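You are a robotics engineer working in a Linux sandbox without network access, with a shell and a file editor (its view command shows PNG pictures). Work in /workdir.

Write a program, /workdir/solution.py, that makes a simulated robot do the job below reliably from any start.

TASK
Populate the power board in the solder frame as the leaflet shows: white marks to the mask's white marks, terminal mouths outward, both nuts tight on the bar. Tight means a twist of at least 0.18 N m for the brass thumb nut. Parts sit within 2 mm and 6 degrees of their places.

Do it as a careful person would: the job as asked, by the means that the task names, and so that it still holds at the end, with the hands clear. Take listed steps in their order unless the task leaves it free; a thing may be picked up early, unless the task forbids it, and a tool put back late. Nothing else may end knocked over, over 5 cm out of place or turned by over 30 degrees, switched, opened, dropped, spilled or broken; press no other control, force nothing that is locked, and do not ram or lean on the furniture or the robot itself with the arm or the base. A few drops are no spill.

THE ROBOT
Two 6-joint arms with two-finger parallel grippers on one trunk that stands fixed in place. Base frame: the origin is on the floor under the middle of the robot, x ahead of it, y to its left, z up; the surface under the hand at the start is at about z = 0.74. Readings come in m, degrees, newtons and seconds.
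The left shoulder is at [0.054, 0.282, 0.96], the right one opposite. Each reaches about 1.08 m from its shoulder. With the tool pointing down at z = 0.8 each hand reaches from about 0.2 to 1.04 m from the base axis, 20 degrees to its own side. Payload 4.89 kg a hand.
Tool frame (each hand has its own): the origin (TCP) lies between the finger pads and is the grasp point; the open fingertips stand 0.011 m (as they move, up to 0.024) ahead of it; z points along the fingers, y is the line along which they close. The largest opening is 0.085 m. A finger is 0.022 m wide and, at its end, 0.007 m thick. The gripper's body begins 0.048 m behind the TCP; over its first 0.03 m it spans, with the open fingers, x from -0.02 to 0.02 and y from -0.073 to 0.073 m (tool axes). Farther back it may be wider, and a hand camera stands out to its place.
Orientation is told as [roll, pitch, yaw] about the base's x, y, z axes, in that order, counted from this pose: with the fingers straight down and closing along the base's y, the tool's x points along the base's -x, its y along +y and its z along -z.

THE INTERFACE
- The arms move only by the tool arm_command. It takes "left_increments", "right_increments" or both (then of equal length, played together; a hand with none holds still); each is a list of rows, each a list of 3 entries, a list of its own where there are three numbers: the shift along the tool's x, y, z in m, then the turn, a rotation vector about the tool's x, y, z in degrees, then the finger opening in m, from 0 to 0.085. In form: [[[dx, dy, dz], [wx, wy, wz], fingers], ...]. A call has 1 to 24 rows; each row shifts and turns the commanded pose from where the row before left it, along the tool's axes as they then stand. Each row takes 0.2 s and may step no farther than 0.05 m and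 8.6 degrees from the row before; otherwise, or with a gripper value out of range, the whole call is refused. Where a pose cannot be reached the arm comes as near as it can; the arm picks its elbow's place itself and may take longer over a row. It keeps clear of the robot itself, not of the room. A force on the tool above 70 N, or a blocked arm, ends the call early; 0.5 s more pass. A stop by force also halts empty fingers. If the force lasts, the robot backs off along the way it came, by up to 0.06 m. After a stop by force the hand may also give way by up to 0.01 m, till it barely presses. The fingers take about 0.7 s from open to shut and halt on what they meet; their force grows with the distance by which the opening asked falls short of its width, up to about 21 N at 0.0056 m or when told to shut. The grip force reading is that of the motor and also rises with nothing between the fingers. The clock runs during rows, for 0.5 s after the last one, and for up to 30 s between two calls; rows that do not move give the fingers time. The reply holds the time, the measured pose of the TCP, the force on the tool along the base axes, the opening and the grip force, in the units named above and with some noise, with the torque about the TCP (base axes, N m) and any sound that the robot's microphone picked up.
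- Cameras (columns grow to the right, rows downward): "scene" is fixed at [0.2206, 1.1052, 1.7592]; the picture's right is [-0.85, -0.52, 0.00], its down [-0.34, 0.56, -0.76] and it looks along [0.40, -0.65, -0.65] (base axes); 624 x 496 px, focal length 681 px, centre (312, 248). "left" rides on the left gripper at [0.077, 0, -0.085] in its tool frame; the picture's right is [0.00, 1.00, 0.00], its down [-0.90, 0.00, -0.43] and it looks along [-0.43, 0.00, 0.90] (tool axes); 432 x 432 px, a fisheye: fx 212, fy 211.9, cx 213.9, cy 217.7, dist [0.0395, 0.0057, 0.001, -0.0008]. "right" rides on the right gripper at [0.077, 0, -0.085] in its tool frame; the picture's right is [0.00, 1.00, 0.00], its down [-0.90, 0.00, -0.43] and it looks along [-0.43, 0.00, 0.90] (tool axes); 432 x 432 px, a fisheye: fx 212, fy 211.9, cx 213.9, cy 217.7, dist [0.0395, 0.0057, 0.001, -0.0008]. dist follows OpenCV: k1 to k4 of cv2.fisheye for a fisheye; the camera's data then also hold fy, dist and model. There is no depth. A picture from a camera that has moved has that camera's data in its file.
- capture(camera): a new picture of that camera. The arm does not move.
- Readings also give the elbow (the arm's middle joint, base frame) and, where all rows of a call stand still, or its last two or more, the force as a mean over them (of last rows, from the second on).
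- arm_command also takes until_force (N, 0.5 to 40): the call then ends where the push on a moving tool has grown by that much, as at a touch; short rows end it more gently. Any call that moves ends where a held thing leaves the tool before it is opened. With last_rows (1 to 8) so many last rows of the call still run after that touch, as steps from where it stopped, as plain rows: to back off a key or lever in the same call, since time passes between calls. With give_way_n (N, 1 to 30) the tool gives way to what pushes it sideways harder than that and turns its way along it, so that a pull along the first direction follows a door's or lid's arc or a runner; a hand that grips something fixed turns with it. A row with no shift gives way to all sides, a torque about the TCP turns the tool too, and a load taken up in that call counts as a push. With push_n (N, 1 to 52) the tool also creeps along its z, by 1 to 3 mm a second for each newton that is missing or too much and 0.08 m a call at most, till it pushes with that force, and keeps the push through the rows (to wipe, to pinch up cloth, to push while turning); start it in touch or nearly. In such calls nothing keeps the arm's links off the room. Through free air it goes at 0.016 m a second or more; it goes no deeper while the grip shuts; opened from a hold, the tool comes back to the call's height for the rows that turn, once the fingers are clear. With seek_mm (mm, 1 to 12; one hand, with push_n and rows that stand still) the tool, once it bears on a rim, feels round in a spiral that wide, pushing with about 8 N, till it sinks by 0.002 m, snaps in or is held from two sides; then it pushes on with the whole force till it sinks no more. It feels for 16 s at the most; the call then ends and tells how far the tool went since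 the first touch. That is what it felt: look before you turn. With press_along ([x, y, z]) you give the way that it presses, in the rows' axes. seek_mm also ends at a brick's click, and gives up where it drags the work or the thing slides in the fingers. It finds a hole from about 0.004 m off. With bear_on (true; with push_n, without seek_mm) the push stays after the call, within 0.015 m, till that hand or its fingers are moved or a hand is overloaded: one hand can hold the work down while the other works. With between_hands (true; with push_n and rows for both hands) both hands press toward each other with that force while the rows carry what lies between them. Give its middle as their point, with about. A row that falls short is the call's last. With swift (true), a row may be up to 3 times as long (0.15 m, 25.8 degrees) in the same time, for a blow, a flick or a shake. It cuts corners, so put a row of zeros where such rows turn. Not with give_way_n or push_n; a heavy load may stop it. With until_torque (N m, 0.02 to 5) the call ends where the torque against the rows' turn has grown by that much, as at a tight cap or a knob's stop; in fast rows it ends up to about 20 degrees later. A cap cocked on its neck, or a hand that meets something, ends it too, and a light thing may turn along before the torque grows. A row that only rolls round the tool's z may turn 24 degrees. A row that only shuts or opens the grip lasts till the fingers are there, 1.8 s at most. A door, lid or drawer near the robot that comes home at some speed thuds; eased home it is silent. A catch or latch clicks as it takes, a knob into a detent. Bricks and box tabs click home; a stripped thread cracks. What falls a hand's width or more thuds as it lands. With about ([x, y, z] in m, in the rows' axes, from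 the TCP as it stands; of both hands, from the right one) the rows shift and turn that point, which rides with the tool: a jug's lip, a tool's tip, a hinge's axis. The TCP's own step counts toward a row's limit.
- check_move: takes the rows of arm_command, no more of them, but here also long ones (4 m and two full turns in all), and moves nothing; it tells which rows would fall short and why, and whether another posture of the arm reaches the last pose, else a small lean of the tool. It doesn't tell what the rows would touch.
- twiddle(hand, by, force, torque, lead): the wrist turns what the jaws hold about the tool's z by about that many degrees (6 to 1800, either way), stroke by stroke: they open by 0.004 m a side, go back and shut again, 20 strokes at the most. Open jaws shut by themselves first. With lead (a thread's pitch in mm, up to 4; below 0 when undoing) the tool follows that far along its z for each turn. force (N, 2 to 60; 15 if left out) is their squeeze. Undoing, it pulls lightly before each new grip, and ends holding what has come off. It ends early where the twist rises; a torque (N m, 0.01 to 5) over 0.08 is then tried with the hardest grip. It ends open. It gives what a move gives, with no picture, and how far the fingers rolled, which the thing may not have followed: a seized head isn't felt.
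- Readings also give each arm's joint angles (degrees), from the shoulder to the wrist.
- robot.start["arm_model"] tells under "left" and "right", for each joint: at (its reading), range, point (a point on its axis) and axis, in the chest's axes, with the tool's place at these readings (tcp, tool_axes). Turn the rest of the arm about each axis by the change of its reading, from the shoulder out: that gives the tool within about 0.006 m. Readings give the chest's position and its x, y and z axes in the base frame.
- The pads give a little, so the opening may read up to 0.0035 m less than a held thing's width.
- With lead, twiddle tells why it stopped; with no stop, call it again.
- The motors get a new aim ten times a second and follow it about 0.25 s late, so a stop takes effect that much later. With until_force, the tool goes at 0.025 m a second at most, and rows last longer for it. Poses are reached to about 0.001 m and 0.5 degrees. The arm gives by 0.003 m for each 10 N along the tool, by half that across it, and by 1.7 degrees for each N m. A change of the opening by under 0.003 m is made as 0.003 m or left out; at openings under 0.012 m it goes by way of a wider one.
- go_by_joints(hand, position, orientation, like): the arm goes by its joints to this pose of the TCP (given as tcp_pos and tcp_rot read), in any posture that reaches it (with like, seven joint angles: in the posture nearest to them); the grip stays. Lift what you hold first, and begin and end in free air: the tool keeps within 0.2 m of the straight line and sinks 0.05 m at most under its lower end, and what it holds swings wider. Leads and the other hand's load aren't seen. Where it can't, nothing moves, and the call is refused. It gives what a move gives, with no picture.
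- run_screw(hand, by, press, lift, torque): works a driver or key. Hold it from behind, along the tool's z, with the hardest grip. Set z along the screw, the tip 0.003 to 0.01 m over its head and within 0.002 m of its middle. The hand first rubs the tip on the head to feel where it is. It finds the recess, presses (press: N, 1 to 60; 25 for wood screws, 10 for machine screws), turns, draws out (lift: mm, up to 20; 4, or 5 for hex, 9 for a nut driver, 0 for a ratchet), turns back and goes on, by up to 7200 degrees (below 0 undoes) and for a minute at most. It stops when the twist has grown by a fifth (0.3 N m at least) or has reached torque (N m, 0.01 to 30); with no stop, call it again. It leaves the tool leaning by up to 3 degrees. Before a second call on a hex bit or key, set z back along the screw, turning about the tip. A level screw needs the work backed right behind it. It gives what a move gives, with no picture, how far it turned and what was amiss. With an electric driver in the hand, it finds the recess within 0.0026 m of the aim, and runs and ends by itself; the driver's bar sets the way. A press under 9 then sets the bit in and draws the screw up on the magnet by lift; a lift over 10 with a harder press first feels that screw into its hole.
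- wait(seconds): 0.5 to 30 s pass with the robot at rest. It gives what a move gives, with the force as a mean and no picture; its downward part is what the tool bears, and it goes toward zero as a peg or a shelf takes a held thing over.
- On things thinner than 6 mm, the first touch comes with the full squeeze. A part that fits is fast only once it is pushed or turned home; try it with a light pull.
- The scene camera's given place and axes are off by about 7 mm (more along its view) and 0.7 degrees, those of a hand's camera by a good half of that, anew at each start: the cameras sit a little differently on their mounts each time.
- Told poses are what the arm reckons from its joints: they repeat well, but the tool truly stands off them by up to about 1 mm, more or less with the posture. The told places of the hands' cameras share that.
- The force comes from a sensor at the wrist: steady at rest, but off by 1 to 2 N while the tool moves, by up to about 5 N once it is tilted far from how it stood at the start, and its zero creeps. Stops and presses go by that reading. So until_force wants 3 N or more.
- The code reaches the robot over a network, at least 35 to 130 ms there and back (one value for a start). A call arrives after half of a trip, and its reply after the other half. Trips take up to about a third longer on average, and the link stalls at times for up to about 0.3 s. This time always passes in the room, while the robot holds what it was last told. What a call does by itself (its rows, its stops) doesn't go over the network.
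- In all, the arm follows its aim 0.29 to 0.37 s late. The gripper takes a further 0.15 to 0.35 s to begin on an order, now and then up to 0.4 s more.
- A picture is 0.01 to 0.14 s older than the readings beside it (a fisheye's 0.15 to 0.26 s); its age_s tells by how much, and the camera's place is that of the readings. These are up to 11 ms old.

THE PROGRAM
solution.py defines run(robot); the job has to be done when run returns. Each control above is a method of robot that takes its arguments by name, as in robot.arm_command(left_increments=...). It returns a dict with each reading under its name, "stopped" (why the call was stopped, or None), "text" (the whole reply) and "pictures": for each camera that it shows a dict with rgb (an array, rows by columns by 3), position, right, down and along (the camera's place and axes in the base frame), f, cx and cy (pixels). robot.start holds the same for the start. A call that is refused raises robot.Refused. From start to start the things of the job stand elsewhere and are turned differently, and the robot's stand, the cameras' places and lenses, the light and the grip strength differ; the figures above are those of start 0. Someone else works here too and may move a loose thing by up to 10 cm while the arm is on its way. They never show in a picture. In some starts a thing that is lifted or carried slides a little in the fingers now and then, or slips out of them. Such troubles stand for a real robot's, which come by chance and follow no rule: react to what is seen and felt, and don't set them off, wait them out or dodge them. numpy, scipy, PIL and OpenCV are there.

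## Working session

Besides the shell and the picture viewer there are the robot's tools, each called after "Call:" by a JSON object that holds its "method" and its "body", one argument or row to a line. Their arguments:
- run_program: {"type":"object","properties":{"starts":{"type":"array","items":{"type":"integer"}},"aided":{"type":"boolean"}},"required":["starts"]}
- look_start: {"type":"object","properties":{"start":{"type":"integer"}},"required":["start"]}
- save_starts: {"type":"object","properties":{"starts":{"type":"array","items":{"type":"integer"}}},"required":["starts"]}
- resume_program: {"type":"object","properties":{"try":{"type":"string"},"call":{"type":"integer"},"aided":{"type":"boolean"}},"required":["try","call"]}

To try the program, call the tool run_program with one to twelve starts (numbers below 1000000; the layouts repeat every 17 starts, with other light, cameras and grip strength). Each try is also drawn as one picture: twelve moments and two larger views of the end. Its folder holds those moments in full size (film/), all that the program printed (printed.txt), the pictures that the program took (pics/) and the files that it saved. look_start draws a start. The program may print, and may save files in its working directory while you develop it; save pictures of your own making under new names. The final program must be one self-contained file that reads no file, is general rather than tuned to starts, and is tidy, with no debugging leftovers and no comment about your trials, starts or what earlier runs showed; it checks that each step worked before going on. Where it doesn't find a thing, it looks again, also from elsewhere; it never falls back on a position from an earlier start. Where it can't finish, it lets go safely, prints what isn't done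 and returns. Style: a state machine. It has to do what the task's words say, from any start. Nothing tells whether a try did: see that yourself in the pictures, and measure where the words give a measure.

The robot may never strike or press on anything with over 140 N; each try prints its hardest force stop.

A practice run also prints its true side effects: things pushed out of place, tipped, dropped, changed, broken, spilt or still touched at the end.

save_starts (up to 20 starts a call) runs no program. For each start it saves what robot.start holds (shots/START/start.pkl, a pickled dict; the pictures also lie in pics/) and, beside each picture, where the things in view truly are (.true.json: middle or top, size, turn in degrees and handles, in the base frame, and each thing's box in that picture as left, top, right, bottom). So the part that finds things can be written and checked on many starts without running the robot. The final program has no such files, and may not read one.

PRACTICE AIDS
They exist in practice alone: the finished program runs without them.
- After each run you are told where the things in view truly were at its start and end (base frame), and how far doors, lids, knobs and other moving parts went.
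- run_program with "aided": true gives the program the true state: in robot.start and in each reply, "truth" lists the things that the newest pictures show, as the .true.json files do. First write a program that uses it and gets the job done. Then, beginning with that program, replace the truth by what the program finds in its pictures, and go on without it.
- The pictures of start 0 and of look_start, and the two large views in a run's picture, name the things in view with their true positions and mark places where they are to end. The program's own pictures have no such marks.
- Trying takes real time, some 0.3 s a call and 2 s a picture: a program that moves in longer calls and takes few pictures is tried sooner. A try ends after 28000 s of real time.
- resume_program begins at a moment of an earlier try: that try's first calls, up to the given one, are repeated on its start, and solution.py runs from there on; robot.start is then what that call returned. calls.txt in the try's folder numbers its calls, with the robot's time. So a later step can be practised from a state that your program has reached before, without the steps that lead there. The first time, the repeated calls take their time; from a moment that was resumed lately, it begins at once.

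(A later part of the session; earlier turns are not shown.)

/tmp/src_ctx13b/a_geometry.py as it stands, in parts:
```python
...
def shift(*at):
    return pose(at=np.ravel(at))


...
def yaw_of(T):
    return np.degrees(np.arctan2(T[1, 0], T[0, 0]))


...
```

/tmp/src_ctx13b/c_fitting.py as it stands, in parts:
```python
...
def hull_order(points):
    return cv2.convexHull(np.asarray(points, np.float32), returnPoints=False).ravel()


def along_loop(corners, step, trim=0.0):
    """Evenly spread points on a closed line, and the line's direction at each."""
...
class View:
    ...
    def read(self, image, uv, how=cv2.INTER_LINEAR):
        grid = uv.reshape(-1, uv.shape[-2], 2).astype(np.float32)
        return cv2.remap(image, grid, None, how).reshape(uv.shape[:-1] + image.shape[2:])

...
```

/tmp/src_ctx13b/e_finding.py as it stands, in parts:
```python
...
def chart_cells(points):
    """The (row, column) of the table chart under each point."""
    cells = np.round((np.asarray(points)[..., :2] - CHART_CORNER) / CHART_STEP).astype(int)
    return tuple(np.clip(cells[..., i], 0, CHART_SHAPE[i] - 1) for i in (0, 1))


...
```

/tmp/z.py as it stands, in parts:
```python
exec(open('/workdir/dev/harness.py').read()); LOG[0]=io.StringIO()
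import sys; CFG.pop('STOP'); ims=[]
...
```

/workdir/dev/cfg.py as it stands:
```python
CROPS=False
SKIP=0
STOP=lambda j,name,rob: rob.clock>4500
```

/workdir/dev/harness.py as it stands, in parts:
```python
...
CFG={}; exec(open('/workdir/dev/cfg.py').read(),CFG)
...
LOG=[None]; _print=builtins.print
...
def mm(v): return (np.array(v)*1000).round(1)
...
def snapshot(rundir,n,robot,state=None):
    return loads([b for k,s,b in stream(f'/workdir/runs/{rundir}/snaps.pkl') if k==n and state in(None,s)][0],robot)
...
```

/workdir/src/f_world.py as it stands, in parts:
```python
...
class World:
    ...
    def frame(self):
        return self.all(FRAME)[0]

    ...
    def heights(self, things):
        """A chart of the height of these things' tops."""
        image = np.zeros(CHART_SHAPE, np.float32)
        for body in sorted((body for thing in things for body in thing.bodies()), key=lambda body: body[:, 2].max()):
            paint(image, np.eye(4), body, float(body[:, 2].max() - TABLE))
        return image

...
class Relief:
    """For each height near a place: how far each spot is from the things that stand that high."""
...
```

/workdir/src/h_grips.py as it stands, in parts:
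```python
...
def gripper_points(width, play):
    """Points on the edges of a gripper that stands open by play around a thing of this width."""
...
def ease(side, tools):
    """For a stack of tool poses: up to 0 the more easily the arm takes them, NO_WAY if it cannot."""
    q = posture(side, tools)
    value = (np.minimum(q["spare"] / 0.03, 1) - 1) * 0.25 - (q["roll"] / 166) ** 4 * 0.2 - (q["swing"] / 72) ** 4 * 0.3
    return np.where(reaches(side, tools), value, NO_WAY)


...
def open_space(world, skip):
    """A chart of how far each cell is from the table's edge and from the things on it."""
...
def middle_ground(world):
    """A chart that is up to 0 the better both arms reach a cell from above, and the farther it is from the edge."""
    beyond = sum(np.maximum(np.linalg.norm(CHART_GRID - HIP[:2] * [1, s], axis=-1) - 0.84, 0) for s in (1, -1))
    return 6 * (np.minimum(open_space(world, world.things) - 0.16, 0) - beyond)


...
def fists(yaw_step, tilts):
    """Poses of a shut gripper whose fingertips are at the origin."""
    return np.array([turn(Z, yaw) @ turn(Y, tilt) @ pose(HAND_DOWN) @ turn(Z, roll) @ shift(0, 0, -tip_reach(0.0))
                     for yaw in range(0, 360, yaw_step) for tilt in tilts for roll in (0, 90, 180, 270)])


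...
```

```bash
cd /workdir; cat src/i_job.py | sed -n 361,700p
```

```text
        self.goal = inv(self.world.frame.T) @ goals[which[0]]
        return "put_in" if self.spot is None else "put_aside"

    def inspect(self):
        """Hold the thing before the other hand's camera to see how it sits in the fingers."""
        arm, other = self.arm, self.arm.partner
        views = [arm.look()]
        middle = arm.grip[:3, 3]
        for side, roll in ((1, 90), (-1, 90), (1, -90), (-1, -90)) if self.thing.kind in PARTS else ():
            lens = shift(middle) @ axes(Z * side, unit(Y * side - 0.2 * Z)) @ turn(Z, roll) @ shift(0, 0.017, -0.15)
            lens[:3, :3] = Rotation.from_matrix(lens[:3, :3]).as_matrix()
            tools = [shift(-middle), shift(-middle) @ lens @ inv(pose(LENS_AXES, LENS))]
            T = meeting(self.thing.kind, *(tools if arm.side == "left" else tools[::-1]), self.station)
            if T is not None and grippers_clear((inv(tools[0]) @ tools[1])[None], arm.width, 0.076)[0]:
                arm.travel(T @ tools[0])
                views, other.opening = [arm.look()], WIDEST
                other.travel(T @ tools[1] @ shift(0, 0, -0.08), still=0)
                other.follow([T @ tools[1]], still=2)
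                views.append(other.look())
                other.back_off(0.08)
                break
        share, _ = arm.fit_grip(views, wide=True, marks=self.spot is None)
        other.park()
        return "carry" if share > 0.5 else "set_down"

    def hand_over(self):
        """Pass the thing to the other hand, which takes it as it has to go in."""
        giver, taker, thing = self.arm, self.arm.partner, self.thing
        (grip, T), self.passes = self.passing, self.passes + 1
        planned, width = giver.grip, grip.widths[0]
        giver.travel(T @ inv(planned))
        views = [giver.look()]
        taker.opening = float(width + 8 * MM)
        taker.travel(T @ grip.tools[0] @ shift(0, 0, -0.1), still=0)
        taker.follow([T @ grip.tools[0] @ shift(0, 0, -0.04)], still=2)
        share, offset = giver.fit_grip(views + [taker.look()])
        goal = shift(offset) @ thing.T @ grip.tools[0]
        clear = grippers_clear(inv(giver.T) @ thing.T @ grip.tools @ shift(0, 0, -1.5 * MM), giver.width, width)[0]
        slid = outline_gap(thing.kind, planned, giver.grip) > 1.5 * MM
        if share < 0.5 or slid and not clear or angle_between(planned, giver.grip) > 20:
            taker.back_off(0.07)
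            taker.park()
            return "inspect" if share < 0.5 else "carry"
        taker.follow([goal @ shift(0, 0, -0.025)])
        short = taker.feel(goal, 3.5)
        thing.T = shift(offset) @ thing.T
        if short > 3 * MM or not taker.shut(thing, width):
            taker.fingers(width + 8 * MM)
            taker.back_off(0.1)
            taker.park()
            return "inspect"
        giver.let_go(8 * MM)
        self.arm = taker
        giver.back_off(0.04)
        share, _ = taker.fit_grip([taker.look(), giver.look()])
        giver.back_off(0.06)
        giver.park()
        return "carry" if share > 0.5 else "inspect"

    def put_in(self):
        """Look at the frame and the grip once more from above the place, then lower the thing and feel it home."""
        world, arm, thing = self.world, self.arm, self.thing
        was, grip = world.frame.T @ self.goal @ inv(arm.grip), arm.grip
        arm.travel(arm.lifted(was))
        view = arm.look()
        if arm.fit_grip([view])[0] < 0.5 or outline_gap(thing.kind, grip, arm.grip) > 2.5 * MM:
            self.misses += 1
            return "inspect" if self.misses < 5 else "set_down"
        if thing.kind not in (BOARD, MASK) and not world.fit_frame([view]):
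            return "find_frame"
        goal = world.frame.T @ self.goal @ inv(arm.grip)
        if apart(goal, was) > 4 * MM or angle_between(goal, was) > 15:
            return "carry"
        arm.follow([arm.lifted(goal, SAFE - 0.006)])
        if self.seat(goal):
            self.release = (arm, inv(world.frame.T) @ arm.T)
            arm.let_go()
            arm.rise()
            if thing.kind is NUT:
                thing.T = world.frame.T @ self.goal
            return "take_nut" if thing.kind is NUT else "check"
        arm.rise()
        self.misses, self.review_due = self.misses + 1, True
        return "set_down" if self.misses > 3 else "find_frame" if thing.kind in LARGE else "inspect"

    def seat(self, goal):
        """Lower the held thing until it bears, and feel for the way in if it bears too high."""
        arm = self.arm

        def height():
            return arm.T[2, 3] - goal[2, 3]

        down, highest = (-arm.T[2, :3]).tolist(), 0.032 if self.thing.kind in LARGE else 0.016
        arm.feel(raised(goal, -1.5 * MM))
        if height() > 0.016:
            arm.follow([raised(goal, height() + 3 * MM)], still=3)
            arm.feel(raised(goal, -1.5 * MM))
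        if HOME < height() < 0.016:
            arm.feel(raised(goal, -1.5 * MM), 8.0)
        if HOME < height() < 6 * MM and self.thing.kind.borders:
            axis, start = shift(self.thing.at), arm.aim
            for yaw in (6, 12, -6, -12, 18, -18):
                arm.follow([raised(axis @ turn(Z, yaw) @ inv(axis) @ start, 0.5 * MM)])
                arm.feel(raised(arm.aim, goal[2, 3] - arm.aim[2, 3] - 1.5 * MM))
                if height() < HOME:
                    break
        while HOME < height() < highest:
            highest = height() - 3 * MM
            arm.send([], still=3, push_n=8, seek_mm=3, press_along=down)
        return -6 * MM < height() < HOME

    def check(self):
        """See that the thing sits in its place, right way round."""
        world, thing, kind = self.world, self.thing, self.thing.kind
        marked = (world.frame.T @ self.goal)[:3, :3] @ (-X if kind.borders else -Y if kind is TERMINAL else 0 * Z)
        for close in (True,) if marked.any() else (False, True):
            views = self.pictures(thing.at + 0.004 * Z, 0.135, 3, facing=marked) if close else [self.arm.look()]
            off = world.misplacement(thing, self.goal, views)
            limit = 20 if kind is NUT else 2.8 if kind.borders and self.misses < 3 else 4.5
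            room = (4.5 if kind is BAR else 2.6 if kind in LARGE else 1.8) * MM
            if off and off[0] < room and off[1] < limit and (close or thing.sureness > 0.3):
                thing.seat, thing.doubt = self.goal, SEATED
                world.move_frame(world.frame.T)
                print(f"Step {self.step.stage}: the {kind.name} is in its place.")
                self.step.thing = thing
                self.done.append(self.todo.pop(0))
                self.review_due |= bool(self.todo) and self.step.kind is BAR
                return "choose"
        self.misses += 1
        if off and kind.borders and off[0] < 1.8 * MM and off[1] < 30 and self.misses < 6:
            return "straighten"
        return "look_again"

    def review(self):
        """After a mishap, and before the bar goes on: see that no part has been knocked out of its window."""
        world, self.review_due = self.world, False
        covers = world.all(BAR) + world.loose_parts()
        steps = [step for step in self.done if step.kind in PARTS and step.kind is not NUT
                 and not any(overlap(cover, step.thing.T, step.kind, 0.004) for cover in covers)]
        views = self.pictures(world.frame.at, 0.17, 4) if steps else []
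        if steps and not self.find_frame_in(views):
            return "survey"
        for step in steps[::-1]:
            thing = step.thing
            for close in (False, True):
                off = world.misplacement(thing, thing.seat, self.pictures(thing.at, 0.135, 3) if close else views)
                world.move_frame(world.frame.T)
                if off and off[0] < 3 * MM:
                    break
            else:
                print(f"Step {step.stage}: the {step.kind.name} has left its place.")
                thing.seat, thing.doubt, step.tries = None, ROUGH, 0
                self.done.remove(step)
                self.todo.insert(0, step)
        return "choose"

    def straighten(self):
        """Take a round part again where it was let go, and turn it in its window until mark meets mark."""
        world, thing = self.world, self.thing
        arm, tool = self.use(self.release[0]), world.frame.T @ self.release[1]
        arm.opening = float(arm.width + 4 * MM)
        arm.travel(arm.lifted(raised(tool, 0.03)))
        arm.feel(tool)
        if arm.shut(thing, arm.width, hardest=True):
            axis, yaw = shift(thing.at), yaw_of(world.frame.T @ self.goal @ inv(thing.T))
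            arm.follow([axis @ turn(Z, yaw * k / 4) @ inv(axis) @ arm.aim for k in (1, 2, 3, 4)], still=2)
        arm.let_go()
        arm.rise()
        return "check"

    def put_aside(self):
        """Put the thing down on a free spot."""
        arm = self.use(self.arm)
        arm.travel(arm.lifted(self.spot @ inv(arm.grip)))
        arm.fit_grip([arm.look()], marks=False)
        goal = self.spot @ inv(arm.grip)
        arm.follow([arm.lifted(goal, SAFE - 0.006)])
        if all(arm.feel(raised(goal, -2 * MM), force) > (10 + 8 * self.refusals) * MM for force in (3.0, 5.0)):
            self.refusals += 1
            arm.rise()
            self.world.things.append(Thing(self.thing.kind, self.spot))
            raise Setback("the spot is not free")
        self.thing.doubt, self.refusals = ROUGH, 0
        arm.let_go(7 * MM)
        arm.back_off(0.03)
        return "choose" if self.aside else "look_again"

    def set_down(self):
        """With no way to go on with this grip, find a spot and a way to lie at which the thing can be left."""
        arm, thing, kind = self.arm, self.thing, self.thing.kind
        held, best = Grips([inv(arm.grip)], [arm.width], [1.0]), []
        lies = [rest @ half for rest in kind.rests for half in (HALF_TURNS if kind in PARTS else kind.turns)]
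        for lie in [rest @ turn(Z, yaw) for rest in lies for yaw in range(0, 180, 15 if kind.round else 180)]:
            tool = lie @ inv(arm.grip)
            sunk = put(lie, kind.corners)[:, 2].min() - put(tool, np.vstack(gripper_pieces(arm.width)))[:, 2].min()
            best.append((-tool[2, 2] - 60 * max(sunk + MM, 0), lie))
        lie = max(best, key=lambda item: item[0])[1]
        poses, values = resting_spots(self.world, kind, shift(self.station) @ lie, [thing])
        values = values + best_reach(arm.side, poses, held, np.zeros(1))
        spots = poses[np.argsort(-values)[:60]]
        if not len(spots) or values.max() < NO_WAY / 2:
            raise Setback("there is no free spot")
        room = [Relief(self.world, T[:3, 3], thing).room(raised(T, 0.004)[None] @ held.tools,
                                                       gripper_points(arm.width, 0.007))[0] for T in spots[::6]]
        self.spot = spots[::6][np.argmax(np.minimum(room, 0.004))]
        return "put_aside"

    # ---- the nuts

    def take_nut(self):
        """Bring the fingers round the nut on its stud, with the hand that can turn it farthest at a stroke."""
        world, nut = self.world, self.thing
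        stroke, arm = max(((plan_stroke(world, side, nut), arm) for side, arm in self.arms.items()),
                          key=lambda offer: len(offer[0]) + 4 * (offer[1] is self.arm))
        if len(stroke) < 7:
            return "finish"
        self.use(arm).opening = NUT_OPENING
        arm.travel(within_reach(arm.side, raised(stroke[0], 0.03)))
        was = nut.at.copy()
        if not world.confirm(nut, arm.look()):
            return "look_again"
        self.stroke, self.turns = shift((nut.at - was) * [1, 1, 0]) @ stroke, 0
        self.goal = raised(self.step.seat, -THREAD)
        arm.follow([raised(self.stroke[0], 0.015)])
        if arm.feel(self.stroke[0]) > 3 * MM:
            raise Setback("the fingers do not go round the nut")
        return "run_down"

    def shut_on_nut(self):
        self.arm.fingers(0.0)
        if not 0.021 < self.arm.gap < 0.028:
            self.arm.fingers(NUT_OPENING)
            raise Setback("the nut is not between the fingers")

    def sinkings(self):
        """How far the nut goes down its thread up to each pose of a stroke."""
        return np.minimum(np.arange(len(self.stroke)) / 36 * PITCH, max(self.thing.at[2] - TABLE - self.goal[2, 3], 0))

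    def turn_back(self):
        """With open fingers, go back to the beginning of the stroke, as much lower as the nut has sunk."""
        k = int(np.argmin([angle_between(T, self.arm.T) for T in self.stroke]))
        sunk = self.sinkings()[k]
        self.thing.T, self.stroke = raised(self.thing.T, -sunk), raised(self.stroke, -sunk)
        self.turns += k / 36
        self.arm.spin(self.stroke[k::-1])

    def run_down(self):
        """Turn the nut on by one stroke, or until the twist rises."""
        if self.turns > 12:
            self.arm.rise()
            return "look_again"
        self.shut_on_nut()
        way = [raised(T, -sink - min(sink, 0.4 * MM)) for T, sink in zip(self.stroke, self.sinkings())]
        snug = self.arm.spin(way, until_torque=SNUG)
        self.arm.fingers(NUT_OPENING)
        self.turn_back()
        return "tighten" if snug or self.turns > THREAD / PITCH + 0.3 else "run_down"

    def tighten(self):
        """Turn on over two corners of the nut in small steps, and read the twist at rest after each."""
        arm, axis = self.arm, shift(self.thing.at)
        readings = [arm.torque_about(self.thing.at)]
        self.shut_on_nut()
        for angle in np.linspace(0, 60, 10)[1:]:
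            arm.follow([axis @ turn(Z, -angle) @ inv(axis) @ self.stroke[0]], still=1)
            readings.append(arm.torque_about(self.thing.at))
        arm.fingers(NUT_OPENING)
        readings.append(arm.torque_about(self.thing.at))
        twists = np.sort(readings - np.linspace(readings[0], readings[-1], len(readings)))
        if twists[-1] >= (TIGHT if self.turns < 9 else TIGHT - 0.06) and twists[-2] > SNUG:
            print(f"The nut holds a twist of {twists[-1]:.2f} N m after {self.turns:.1f} turns.")
            arm.rise()
            return "check"
        self.turn_back()
        return "run_down"

    # ---- when something goes wrong, and the end

    def find_dropped(self):
        """Look below the hand for what has slipped out of it."""
        world, arm, thing = self.world, self.arm, self.thing
        for each in self.arms.values():
            each.held = None
        self.part_hands()
        arm.rise()
        world.things.remove(thing)
        below = np.r_[thing.at[:2], TABLE]
        views = self.pictures(below, 0.22, 3)
        known = list(world.things)
        if thing.kind in LARGE:
            world.find_large(thing.kind, views, HEIGHTS)
            return "choose"
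        world.find_parts(views, below, 0.25)
        if all(other in known or other.kind is not thing.kind for other in world.things):
            world.suspect(thing.kind, views, below, 0.25)
        found = [other for other in world.things if other not in known and other.kind is thing.kind]
        self.thing, self.aside = (found + [thing])[0], False
        return "look_again" if found else "survey"

    def part_hands(self):
        left, right = self.arms.values()
        if apart(left.T, right.T) < 0.2:
            for arm in (left, right):
                if not arm.held:
                    arm.fingers(min(arm.gap + 0.008, WIDEST))
                    arm.back_off(0.08)

    def recover(self):
        """After a move that ended early: get clear, and take up the step again."""
        if self.todo:
            self.step.tries += 1
        self.part_hands()
        self.arm.rise()
        if self.arm.held:
            return "carry" if self.step.tries < MOST_TRIES else "set_down"
        return "calibrate" if self.station is None else "choose"

    def finish(self):
        """Leave on the table whatever is still in a hand, and take both hands clear."""
        if self.arm.held:
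            self.step.tries, self.aside = MOST_TRIES, True
            return "set_down"
        for arm in self.arms.values():
            arm.park()
        return "done"


def run(robot):
    Job(robot).run()
```

```bash
cd /workdir; cat src/g_arm.py
```

```text
# ---------------------------------------------------------------- moving an arm

SAFE, LOW = TABLE + 0.072, TABLE + 0.064
ROW_STEP, ROW_TURN, ROWS = 0.046, 8.2, 24
SQUEEZE = 6 * MM


def heading_of(side, T):
    across = posture(side, T)["across"] * [1, 1 if side == "left" else -1, 1]
    return np.degrees(np.arctan2(-across[0], across[1]))


def wrist_rotation(side, heading, nod, swing, roll):
    """The tool's rotation for these joint values (the inverse of posture)."""
    across = around(heading + 90.0)
    nod, swing, roll = np.radians([nod, swing, roll])
    link = around(float(heading)) * np.cos(nod) + Z * np.sin(nod)
    z = np.cross(across, link) * np.cos(swing) + across * np.sin(swing)
    x = -link * np.cos(roll) + np.cross(z, link) * np.sin(roll)
    mirror = np.array([1, 1 if side == "left" else -1, 1])
    return axes(np.cross(z * mirror, x * mirror), z * mirror)[:3, :3]


def gaze(target, yaw, tilt, distance, aside=0.0):
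    """The tool pose from which its camera has the target just clear of the fingers, or aside of them."""
    camera = (turn(Z, yaw) @ turn(Y, -tilt))[:3, :3] @ HAND_DOWN @ LENS_AXES
    return pose(camera, target - distance * camera @ unit(np.array([aside, -0.12, 1]))) @ inv(pose(LENS_AXES, LENS))


def within_reach(side, T, spare=0.004):
    """The pose (or stack of poses), drawn in toward the shoulder as far as the arm needs."""
    T = T.copy()
    hip = HIP * [1, 1 if side == "left" else -1, 1]
    for _ in range(3):
        q = posture(side, T)
        T[..., :3, 3] -= unit((q["centre"] - hip) * [1, 1, 0]) * np.maximum(spare - q["spare"], 0)[..., None]
    return T


def squared(kind, T):
    """A thing's pose in the tool's frame as the shutting pads leave it: flat between them and in their middle."""
    y = T[1, :3]
    closing, solid = max(kind.faces + kind.ends, key=lambda face: abs(face[0] @ y))
    closing = unit(y * [1, 1, 0]) if kind.round and not closing[2] else closing * np.sign(closing @ y)
    middle = (solid.max(0) + solid.min(0)) / 2
    rot = cv2.Rodrigues(np.cross(T[:3, :3] @ closing, Y))[0] @ T[:3, :3]
    return pose(rot, put(T, middle) * [1, 0, 1] - rot @ middle)


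class Setback(Exception):
    """A move went otherwise than planned."""


class Dropped(Setback):
    """The held thing has left the fingers."""


class Arm:
    """One arm with its gripper and camera. held is the thing in its fingers and grip that thing's pose in the tool."""

    def __init__(self, robot, side, world):
        self.robot, self.side, self.world = robot, side, world
        self.rest = tool_pose([0.55, 0.48 if side == "left" else -0.48, 1.0], [0, 0, 0])
        self.opening, self.held, self.grip, self.width = WIDEST, None, None, 0.0
        self.mount, self.cast, self.blur, self.lenses = np.eye(4), None, 8, []
        self.partner = None
        self.note(robot.start)
        self.aim = self.T

    def note(self, reply):
        key = self.side + "_"
        self.T = tool_pose(reply[key + "tcp_pos"], reply[key + "tcp_rot"])
        self.force = np.array(reply[key + "contact_force"])
        self.torque = np.array(reply[key + "wrist_torque"])
        self.gap = reply[key + "finger_gap"]
        if self.held:
            self.held.T = self.T @ self.grip

    def torque_about(self, point):
        """The torque on the tool about the upright through a point."""
        return (self.torque + np.cross(self.T[:3, 3] - point, self.force))[2]

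    def send(self, poses, still=0, **options):
        """Go through these poses; returns why the robot ended the move early, if it did.

        The next move starts from the pose that was reached, unless the fingers may have drawn the tool aside.
        """
        rows, last, stopped = [], self.aim, None
        for T in poses:
            step = inv(last) @ T
            rows.append([step[:3, 3].tolist(), np.degrees(cv2.Rodrigues(step[:3, :3])[0].ravel()).tolist(),
                         self.opening])
            last = T
        rows += [[[0.0] * 3, [0.0] * 3, self.opening]] * still
        while rows and not stopped:
            reply = self.robot.arm_command(**{self.side + "_increments": rows[:ROWS]}, **options)
            rows, stopped = rows[ROWS:], reply["stopped"]
            self.note(reply)
        if stopped or len(poses) and (self.opening or self.held):
            last = self.T if stopped or apart(last, self.T) > 2 * MM else between(last, self.T, 0.7)
        self.aim = last
        empty = self.gap < max(self.width - 5 * MM, self.opening + 0.7 * MM) or "left the tool" in str(stopped)
        if self.held and empty:
            raise Dropped(f"the {self.held.kind.name} slipped out")
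        if stopped and (not options or "blocked" in stopped):
            raise Setback(stopped)
        return stopped

    def follow(self, corners, step=ROW_STEP, **options):
        poses, last = [], self.aim
        for T in corners:
            n = int(max(apart(last, T) / step, angle_between(last, T) / ROW_TURN)) + 1
            poses += [between(last, T, (k + 1) / n) for k in range(n)]
            last = T
        return self.send(poses, **options)

    def feel(self, goal, force=4.0):
        """Go straight to the goal, ever more slowly and with a firm hold on any load, until a touch; returns how far
        short of it the tool stopped."""
        self.opening = 0.0 if self.held else self.opening
        start, length = self.aim, max(apart(self.aim, goal), MM)
        left = np.r_[np.arange(0, 0.012, 0.002), np.arange(0.012, 0.2, 0.005)]
        shares = 1 - left[left < length][::-1] / length
        if angle_between(start, goal) * shares[0] > ROW_TURN or angle_between(start, goal) > ROW_TURN * length / 0.005:
            raise Setback("the tool is turned too far from its aim")
        self.send([between(start, goal, share) for share in shares], still=1, until_force=force)
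        return float((goal[:3, 3] - self.T[:3, 3]) @ unit(goal[:3, 3] - start[:3, 3]))

    def spin(self, poses, **options):
        """Go through poses that lie 10 degrees apart round the upright; a pure roll may take them two at a time."""
        if abs(poses[0][2, 2]) > 0.9999:
            return self.send([poses[0], *poses[len(poses) % 2 + 1::2]], **options)
        return self.send([poses[0]] + [between(a, b, share) for a, b in zip(poses, poses[1:]) for share in (0.5, 1)],
                         **options)

    def fingers(self, opening):
        self.opening = float(np.clip(opening, 0, WIDEST))
        self.send([], still=2)

    def shut(self, thing, width, hardest=False):
        """Shut the fingers on a thing, on a small part no farther than it takes; False if they do not meet its width."""
        self.fingers(0.0 if hardest or thing.kind in LARGE else width - SQUEEZE)
        if not max(width - 4 * MM, self.opening + MM) < self.gap < width + 1.5 * MM:
            return False
        self.held, self.grip, self.width = thing, squared(thing.kind, inv(self.T) @ thing.T), width
        return True

    def let_go(self, play=4 * MM):
        self.held = None
        self.fingers(self.width + play)

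    def corners(self):
        load = [put(self.grip, self.held.kind.corners)] if self.held else []
        return np.vstack(gripper_pieces(self.gap) + gripper_pieces(self.gap if load else self.opening) + load)

    def lifted(self, T, floor=SAFE):
        """The pose, raised until the wrist, the gripper and its load are above the floor."""
        lowest = min(put(T, self.corners())[:, 2].min(), posture(self.side, T)["underside"])
        return within_reach(self.side, raised(T, max(floor - lowest, 0)))

    def travel(self, goal, floor=SAFE, still=2):
        """Up, across above the floor within the wrist's range and clear of the leaflet, and down to the goal."""
        start, end, corners = self.lifted(self.aim, floor), self.lifted(goal, floor), self.corners()
        joints = [np.array([heading_of(self.side, T)] + [posture(self.side, T)[k] for k in ("nod", "swing", "roll")])
                  for T in (start, end)]
        swing = joints[1] - joints[0]
        n = int(max(apart(start, end) / (0.85 * ROW_STEP), 1.1 * angle_between(start, end) / ROW_TURN,
                    1.1 * np.linalg.norm([*swing[1:3], swing[3] + swing[0]]) / ROW_TURN)) + 1
        way = [start] * (apart(start, self.aim) > MM)
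        for share in np.arange(1, n) / n:
            T = self.lifted(pose(wrist_rotation(self.side, *(joints[0] + share * swing)),
                                 between(start, end, share)[:3, 3]), floor)
            while self.world.leaflet_room(put(T, corners)).min() < 0.008:
                T = shift(-0.004 * self.world.leaflet[:3, 1]) @ T
            way.append(T)
        self.follow(way + [end] * (apart(end, goal) > MM) + [goal], still=still)
        if apart(self.T, goal) > 3 * MM or angle_between(self.T, goal) > 2:
            self.follow([goal], still=2)
        if apart(self.T, goal) > 4 * MM or angle_between(self.T, goal) > 3:
            raise Setback("the arm fell short")

    def back_off(self, distance):
        """Draw the tool back along its own axis."""
        self.follow([within_reach(self.side, self.aim @ shift(0, 0, -distance))], step=0.025, still=2)

    def rise(self, floor=SAFE):
        self.follow([within_reach(self.side, raised(self.aim, 0.025)), self.lifted(raised(self.aim, 0.025), floor)],
                    step=0.02, still=2)

    def park(self):
        if apart(self.T, self.rest) > 0.02:
            self.travel(self.rest, still=0)

    def look(self):
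        """A colour-balanced picture with both grippers marked as blocked."""
        view = View(self.robot.capture(camera=self.side)["pictures"][self.side], self.mount)
        self.lenses.append(inv(self.T) @ view.told)
        lens = np.mean(self.lenses, 0)
        view.tool = view.told @ inv(pose(Rotation.from_matrix(lens[:3, :3]).as_matrix(), lens[:3, 3]))
        view.arm, other = self, self.partner
        fingers = gripper_pieces(max(self.gap, self.width - MM) if self.held else self.gap)[:11]
        view = view.without([put(view.tool, piece) for piece in fingers], self.blur)
        if apart(other.T, self.T) < 0.3:
            view = view.without([put(other.T, piece) for piece in gripper_pieces(other.gap)], self.blur + 1)
        if self.cast is None:
            spots = view.project(block(np.arange(0.68, 0.95, 0.01), np.arange(-0.4, 0.6, 0.01), [TABLE]))
            colours = view.read(view.rgb, spots)[view.clear(spots)] + 1
            self.cast = view.table_tint(np.median(np.log(colours[:, ::2] / colours[:, 1:2]), 0), (0.05, 0.04, 0.03))[0]
        view.balance(self.cast)
        return view

    def fit_grip(self, views, wide=False, marks=True):
        """Refit how the held thing sits in the fingers, and with marks which way round; returns the share of its
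        edges that agree, and the offset at which the other arm's camera sees it."""
        kind, pivot = self.held.kind, shift(0, 0, tip_reach(self.width) - 0.006)
        spread = np.r_[1.5 * MM, 0.4 * MM, 1.5 * MM, 0.012, 0.07, 0.012, [0.8 * MM] * 3]
        views = [view.moved(self.T @ inv(view.tool)) if view.arm is self else view for view in views]

        def fit(grip, freedom=1.0):
            def place(x, k):
                return shift(x[6:] * (views[k].arm is not self)) @ self.T @ pivot @ twist(x) @ inv(pivot) @ grip

            x, share = fit_outline(views, kind.edges, place, spread * ([freedom] * 6 + [1] * 3), (4, 3, 2, 1.5))
            return share, pivot @ twist(x) @ inv(pivot) @ grip, x[6:]

        starts = [(0, 0, 0)] + wide * list(product((-4, 0, 4), (-4, 0, 4, 8), (-24, -12, 0, 12, 24)))
        fits = [fit(pivot @ shift(x * MM, 0, z * MM) @ turn(Y, a) @ inv(pivot) @ self.grip) for x, z, a in starts]
        loose = max(fits, key=lambda item: item[0] - 8 * outline_gap(kind, item[1], self.grip))
        firm = fit(self.grip, 0.06)
        share, grip, offset = firm if firm[0] > max(loose[0] - 0.08, 0.55) else loose
        if share > 0.45:
            views = [view if view.arm is self else view.moved(shift(-offset)) for view in views]
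            self.held.T = self.T @ grip
            if marks and kind in PARTS:
                self.held.T = orient(kind, self.held.T, views, 0.3 + min(self.held.sureness, 0.6))[0]
            self.grip = inv(self.T) @ self.held.T
        return share, offset
```

```bash
cd /workdir; cat > /tmp/d5.py <<'EOF'
exec(open('/workdir/dev/harness.py').read()); LOG[0]=io.StringIO()
import sys; CFG.pop('STOP')
rd,n=sys.argv[1].split(':'); j=snapshot(rd,int(n),None,'plan'); world=j.world; thing=j.thing
_print('frame',mm(world.frame.at).round(), yaw_of(world.frame.T))
_print('thing',thing.kind.name,mm(thing.at).round(), thing.T[:3,:3].round(2))
for t in world.things: _print(t.kind.name, mm(t.at).round(), t.seat is not None)
_print('leaflet', mm(world.leaflet[:3,3]).round(), world.leaflet[:3,:3].round(2))
relief, corners = Relief(world, thing.at, thing), put(thing.T, np.vstack(thing.kind.solids))
rim, way = along_loop(corners[hull_order(corners[:, :2])] * [1, 1, 0], 0.006, 2 * MM)
rim, inward = rim + (thing.at[2] - 3 * MM) * Z, np.cross(way, Z)
inward *= np.sign(np.sum(inward * (thing.at - rim), 1))[:, None]
inland, hands, points = open_space(world, world.things), fists(15, (0, 15, 30, 45)), gripper_points(0.0, 0.0)[::2]
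crowd = cv2.GaussianBlur(world.heights([other for other in world.things if other is not thing]), (0, 0), 0.05 / CHART_STEP)
liking = 0.01 * middle_ground(world) - crowd
def rooms(margin, step):
    return relief.room(np.array([shift(point) for point in rim - margin * inward + step]), np.zeros((1, 3)))
def gain(step):
    touching = [np.sum(rooms(-0.003, share * step) <= 0) for share in (0, 0.3, 0.6, 1)]
    if max(touching) > 1.5 * touching[0] or inland[chart_cells(thing.at + step)] < 0.03:
        return NO_WAY
    return (rooms(0.009, step).mean(dtype=float) - rooms(0.009, 0.0).mean(dtype=float) + liking[chart_cells(thing.at + step)] - liking[chart_cells(thing.at)])
r17=rooms(0.017,0.0)
for k in range(len(rim)):
    g=gain(SHOVE*inward[k])
    step, start = (SHOVE + 0.006) * inward[k], rim[k] - 0.017 * inward[k]
    tools = np.concatenate([shift(start + aside * MM * way[k]) @ hands for aside in (0, 6, -6)])
    tools = tools[abs(inward[k] @ tools[:, :3, :2]).max(1) > 0.97]
    before, after = Relief(world, start), Relief(world, start, thing)
    room = np.min([before.room(tools, points)] + [after.room(shift(share * step) @ tools, points) for share in (0.5, 1)], 0)
    e=np.maximum(*[np.minimum(ease(side, tools), ease(side, shift(step) @ tools)) for side in SIDES])
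    _print(k, mm(rim[k]).round(), inward[k].round(2), 'r17 %.1f'%(r17[k]*1e3), 'gain %.1f'%(g*1e3), len(tools), (room>0).sum(), (e>-40).sum(), ((room>0)&(e>-40)).sum(), 'inland %.0f'%(1e3*inland[chart_cells(thing.at + SHOVE*inward[k])]))
EOF
python3 /tmp/d5.py 044_start112:520; cat /tmp/z.py | head -40
```

```text
frame [894.  90. 740.] -90.29211650163951
thing purple capacitor [1018.   14.  749.] [[-0.83 -0.54 -0.15]
 [ 0.12  0.09 -0.99]
 [ 0.55 -0.83 -0.01]]
frame [894.  90. 740.] False
foam [771. 390. 741.] False
foam [ 772. -190.  741.] False
bar [783.  63. 749.] False
mask [894.  90. 753.] True
board [894.  90. 749.] True
relay [ 750. -322.  756.] False
terminal [1062. -557.  752.] False
terminal [764. 500. 748.] False
terminal [ 674. -273.  748.] False
relay [905. 396. 756.] False
choke [937.  47. 766.] True
nut [710. -66. 750.] False
large capacitor [938. 133. 768.] True
large capacitor [938. 170. 768.] True
film capacitor [937.  10. 761.] True
film capacitor [894. 120. 761.] True
nut [687. 243. 750.] False
transformer [895. 160. 764.] True
purple capacitor [894.  52. 764.] True
purple capacitor [1018.   14.  749.] False
leaflet [1073.   37.  740.] [[ 0.1   0.99  0.  ]
 [-0.99  0.1   0.  ]
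 [ 0.    0.    1.  ]]
0 [1026.   26.  746.] [-0.16 -0.99  0.  ] r17 12.0 gain 2.0 240 135 18 0 inland 68
1 [1020.   27.  746.] [-0.15 -0.99  0.  ] r17 12.0 gain 1.8 240 135 18 0 inland 66
2 [1014.   28.  746.] [-0.14 -0.99  0.  ] r17 12.0 gain 1.8 240 136 21 0 inland 66
3 [1010.   25.  746.] [ 0.99 -0.15 -0.  ] r17 12.0 gain -99000.0 240 99 0 0 inland 16
4 [1009.   19.  746.] [ 0.99 -0.15 -0.  ] r17 12.0 gain -99000.0 240 82 0 0 inland 16
5 [1008.   13.  746.] [ 0.99 -0.15 -0.  ] r17 12.0 gain -99000.0 240 61 0 0 inland 16
6 [1008.    8.  746.] [ 0.99 -0.15 -0.  ] r17 11.7 gain -99000.0 240 36 0 0 inland 16
7 [1007.    2.  746.] [ 0.23  0.97 -0.  ] r17 12.0 gain -1.4 240 132 22 0 inland 44
8 [1012.    1.  746.] [ 0.16  0.99 -0.  ] r17 12.0 gain -1.3 240 139 18 0 inland 46
9 [1018.   -0.  746.] [ 0.15  0.99 -0.  ] r17 12.0 gain -1.3 240 137 15 0 inland 46
10 [1025.    5.  746.] [-0.99  0.15 -0.  ] r17 12.0 gain -99000.0 240 142 0 0 inland 96
11 [1026.   11.  746.] [-0.99  0.15 -0.  ] r17 12.0 gain -99000.0 240 136 0 0 inland 96
12 [1027.   17.  746.] [-0.99  0.15 -0.  ] r17 12.0 gain -99000.0 240 131 0 0 inland 96
13 [1028.   23.  746.] [-0.99  0.15 -0.  ] r17 12.0 gain -99000.0 240 130 0 0 inland 96
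exec(open('/workdir/dev/harness.py').read()); LOG[0]=io.StringIO()
import sys; CFG.pop('STOP'); ims=[]
for spec in sys.argv[1:]:
    rd,n,size=spec.split(':'); n=int(n); j=snapshot(rd,n,None,'plan'); t=j.thing
    caps=[(k,kw,r) for k,name,kw,r in stream(f'/workdir/runs/{rd}/calls.pkl') if name=='capture' and k<=n][-4:]
    for k,kw,r in caps:
        p=r['pictures'][kw['camera']]; v=View(dict(p,rgb=cv2.imdecode(p['rgb'],1)),j.arms[kw['camera']].mount)
        ims.append(zoom(v,t.at,float(size),300,[(t.T,t.kind.edges)]+[(o.T,o.kind.edges) for o in j.world.things if o.kind in (FOAM,BAR)],text=f'{rd} {k}'))
save('/workdir/v/a.png',tile(ims,4))
```

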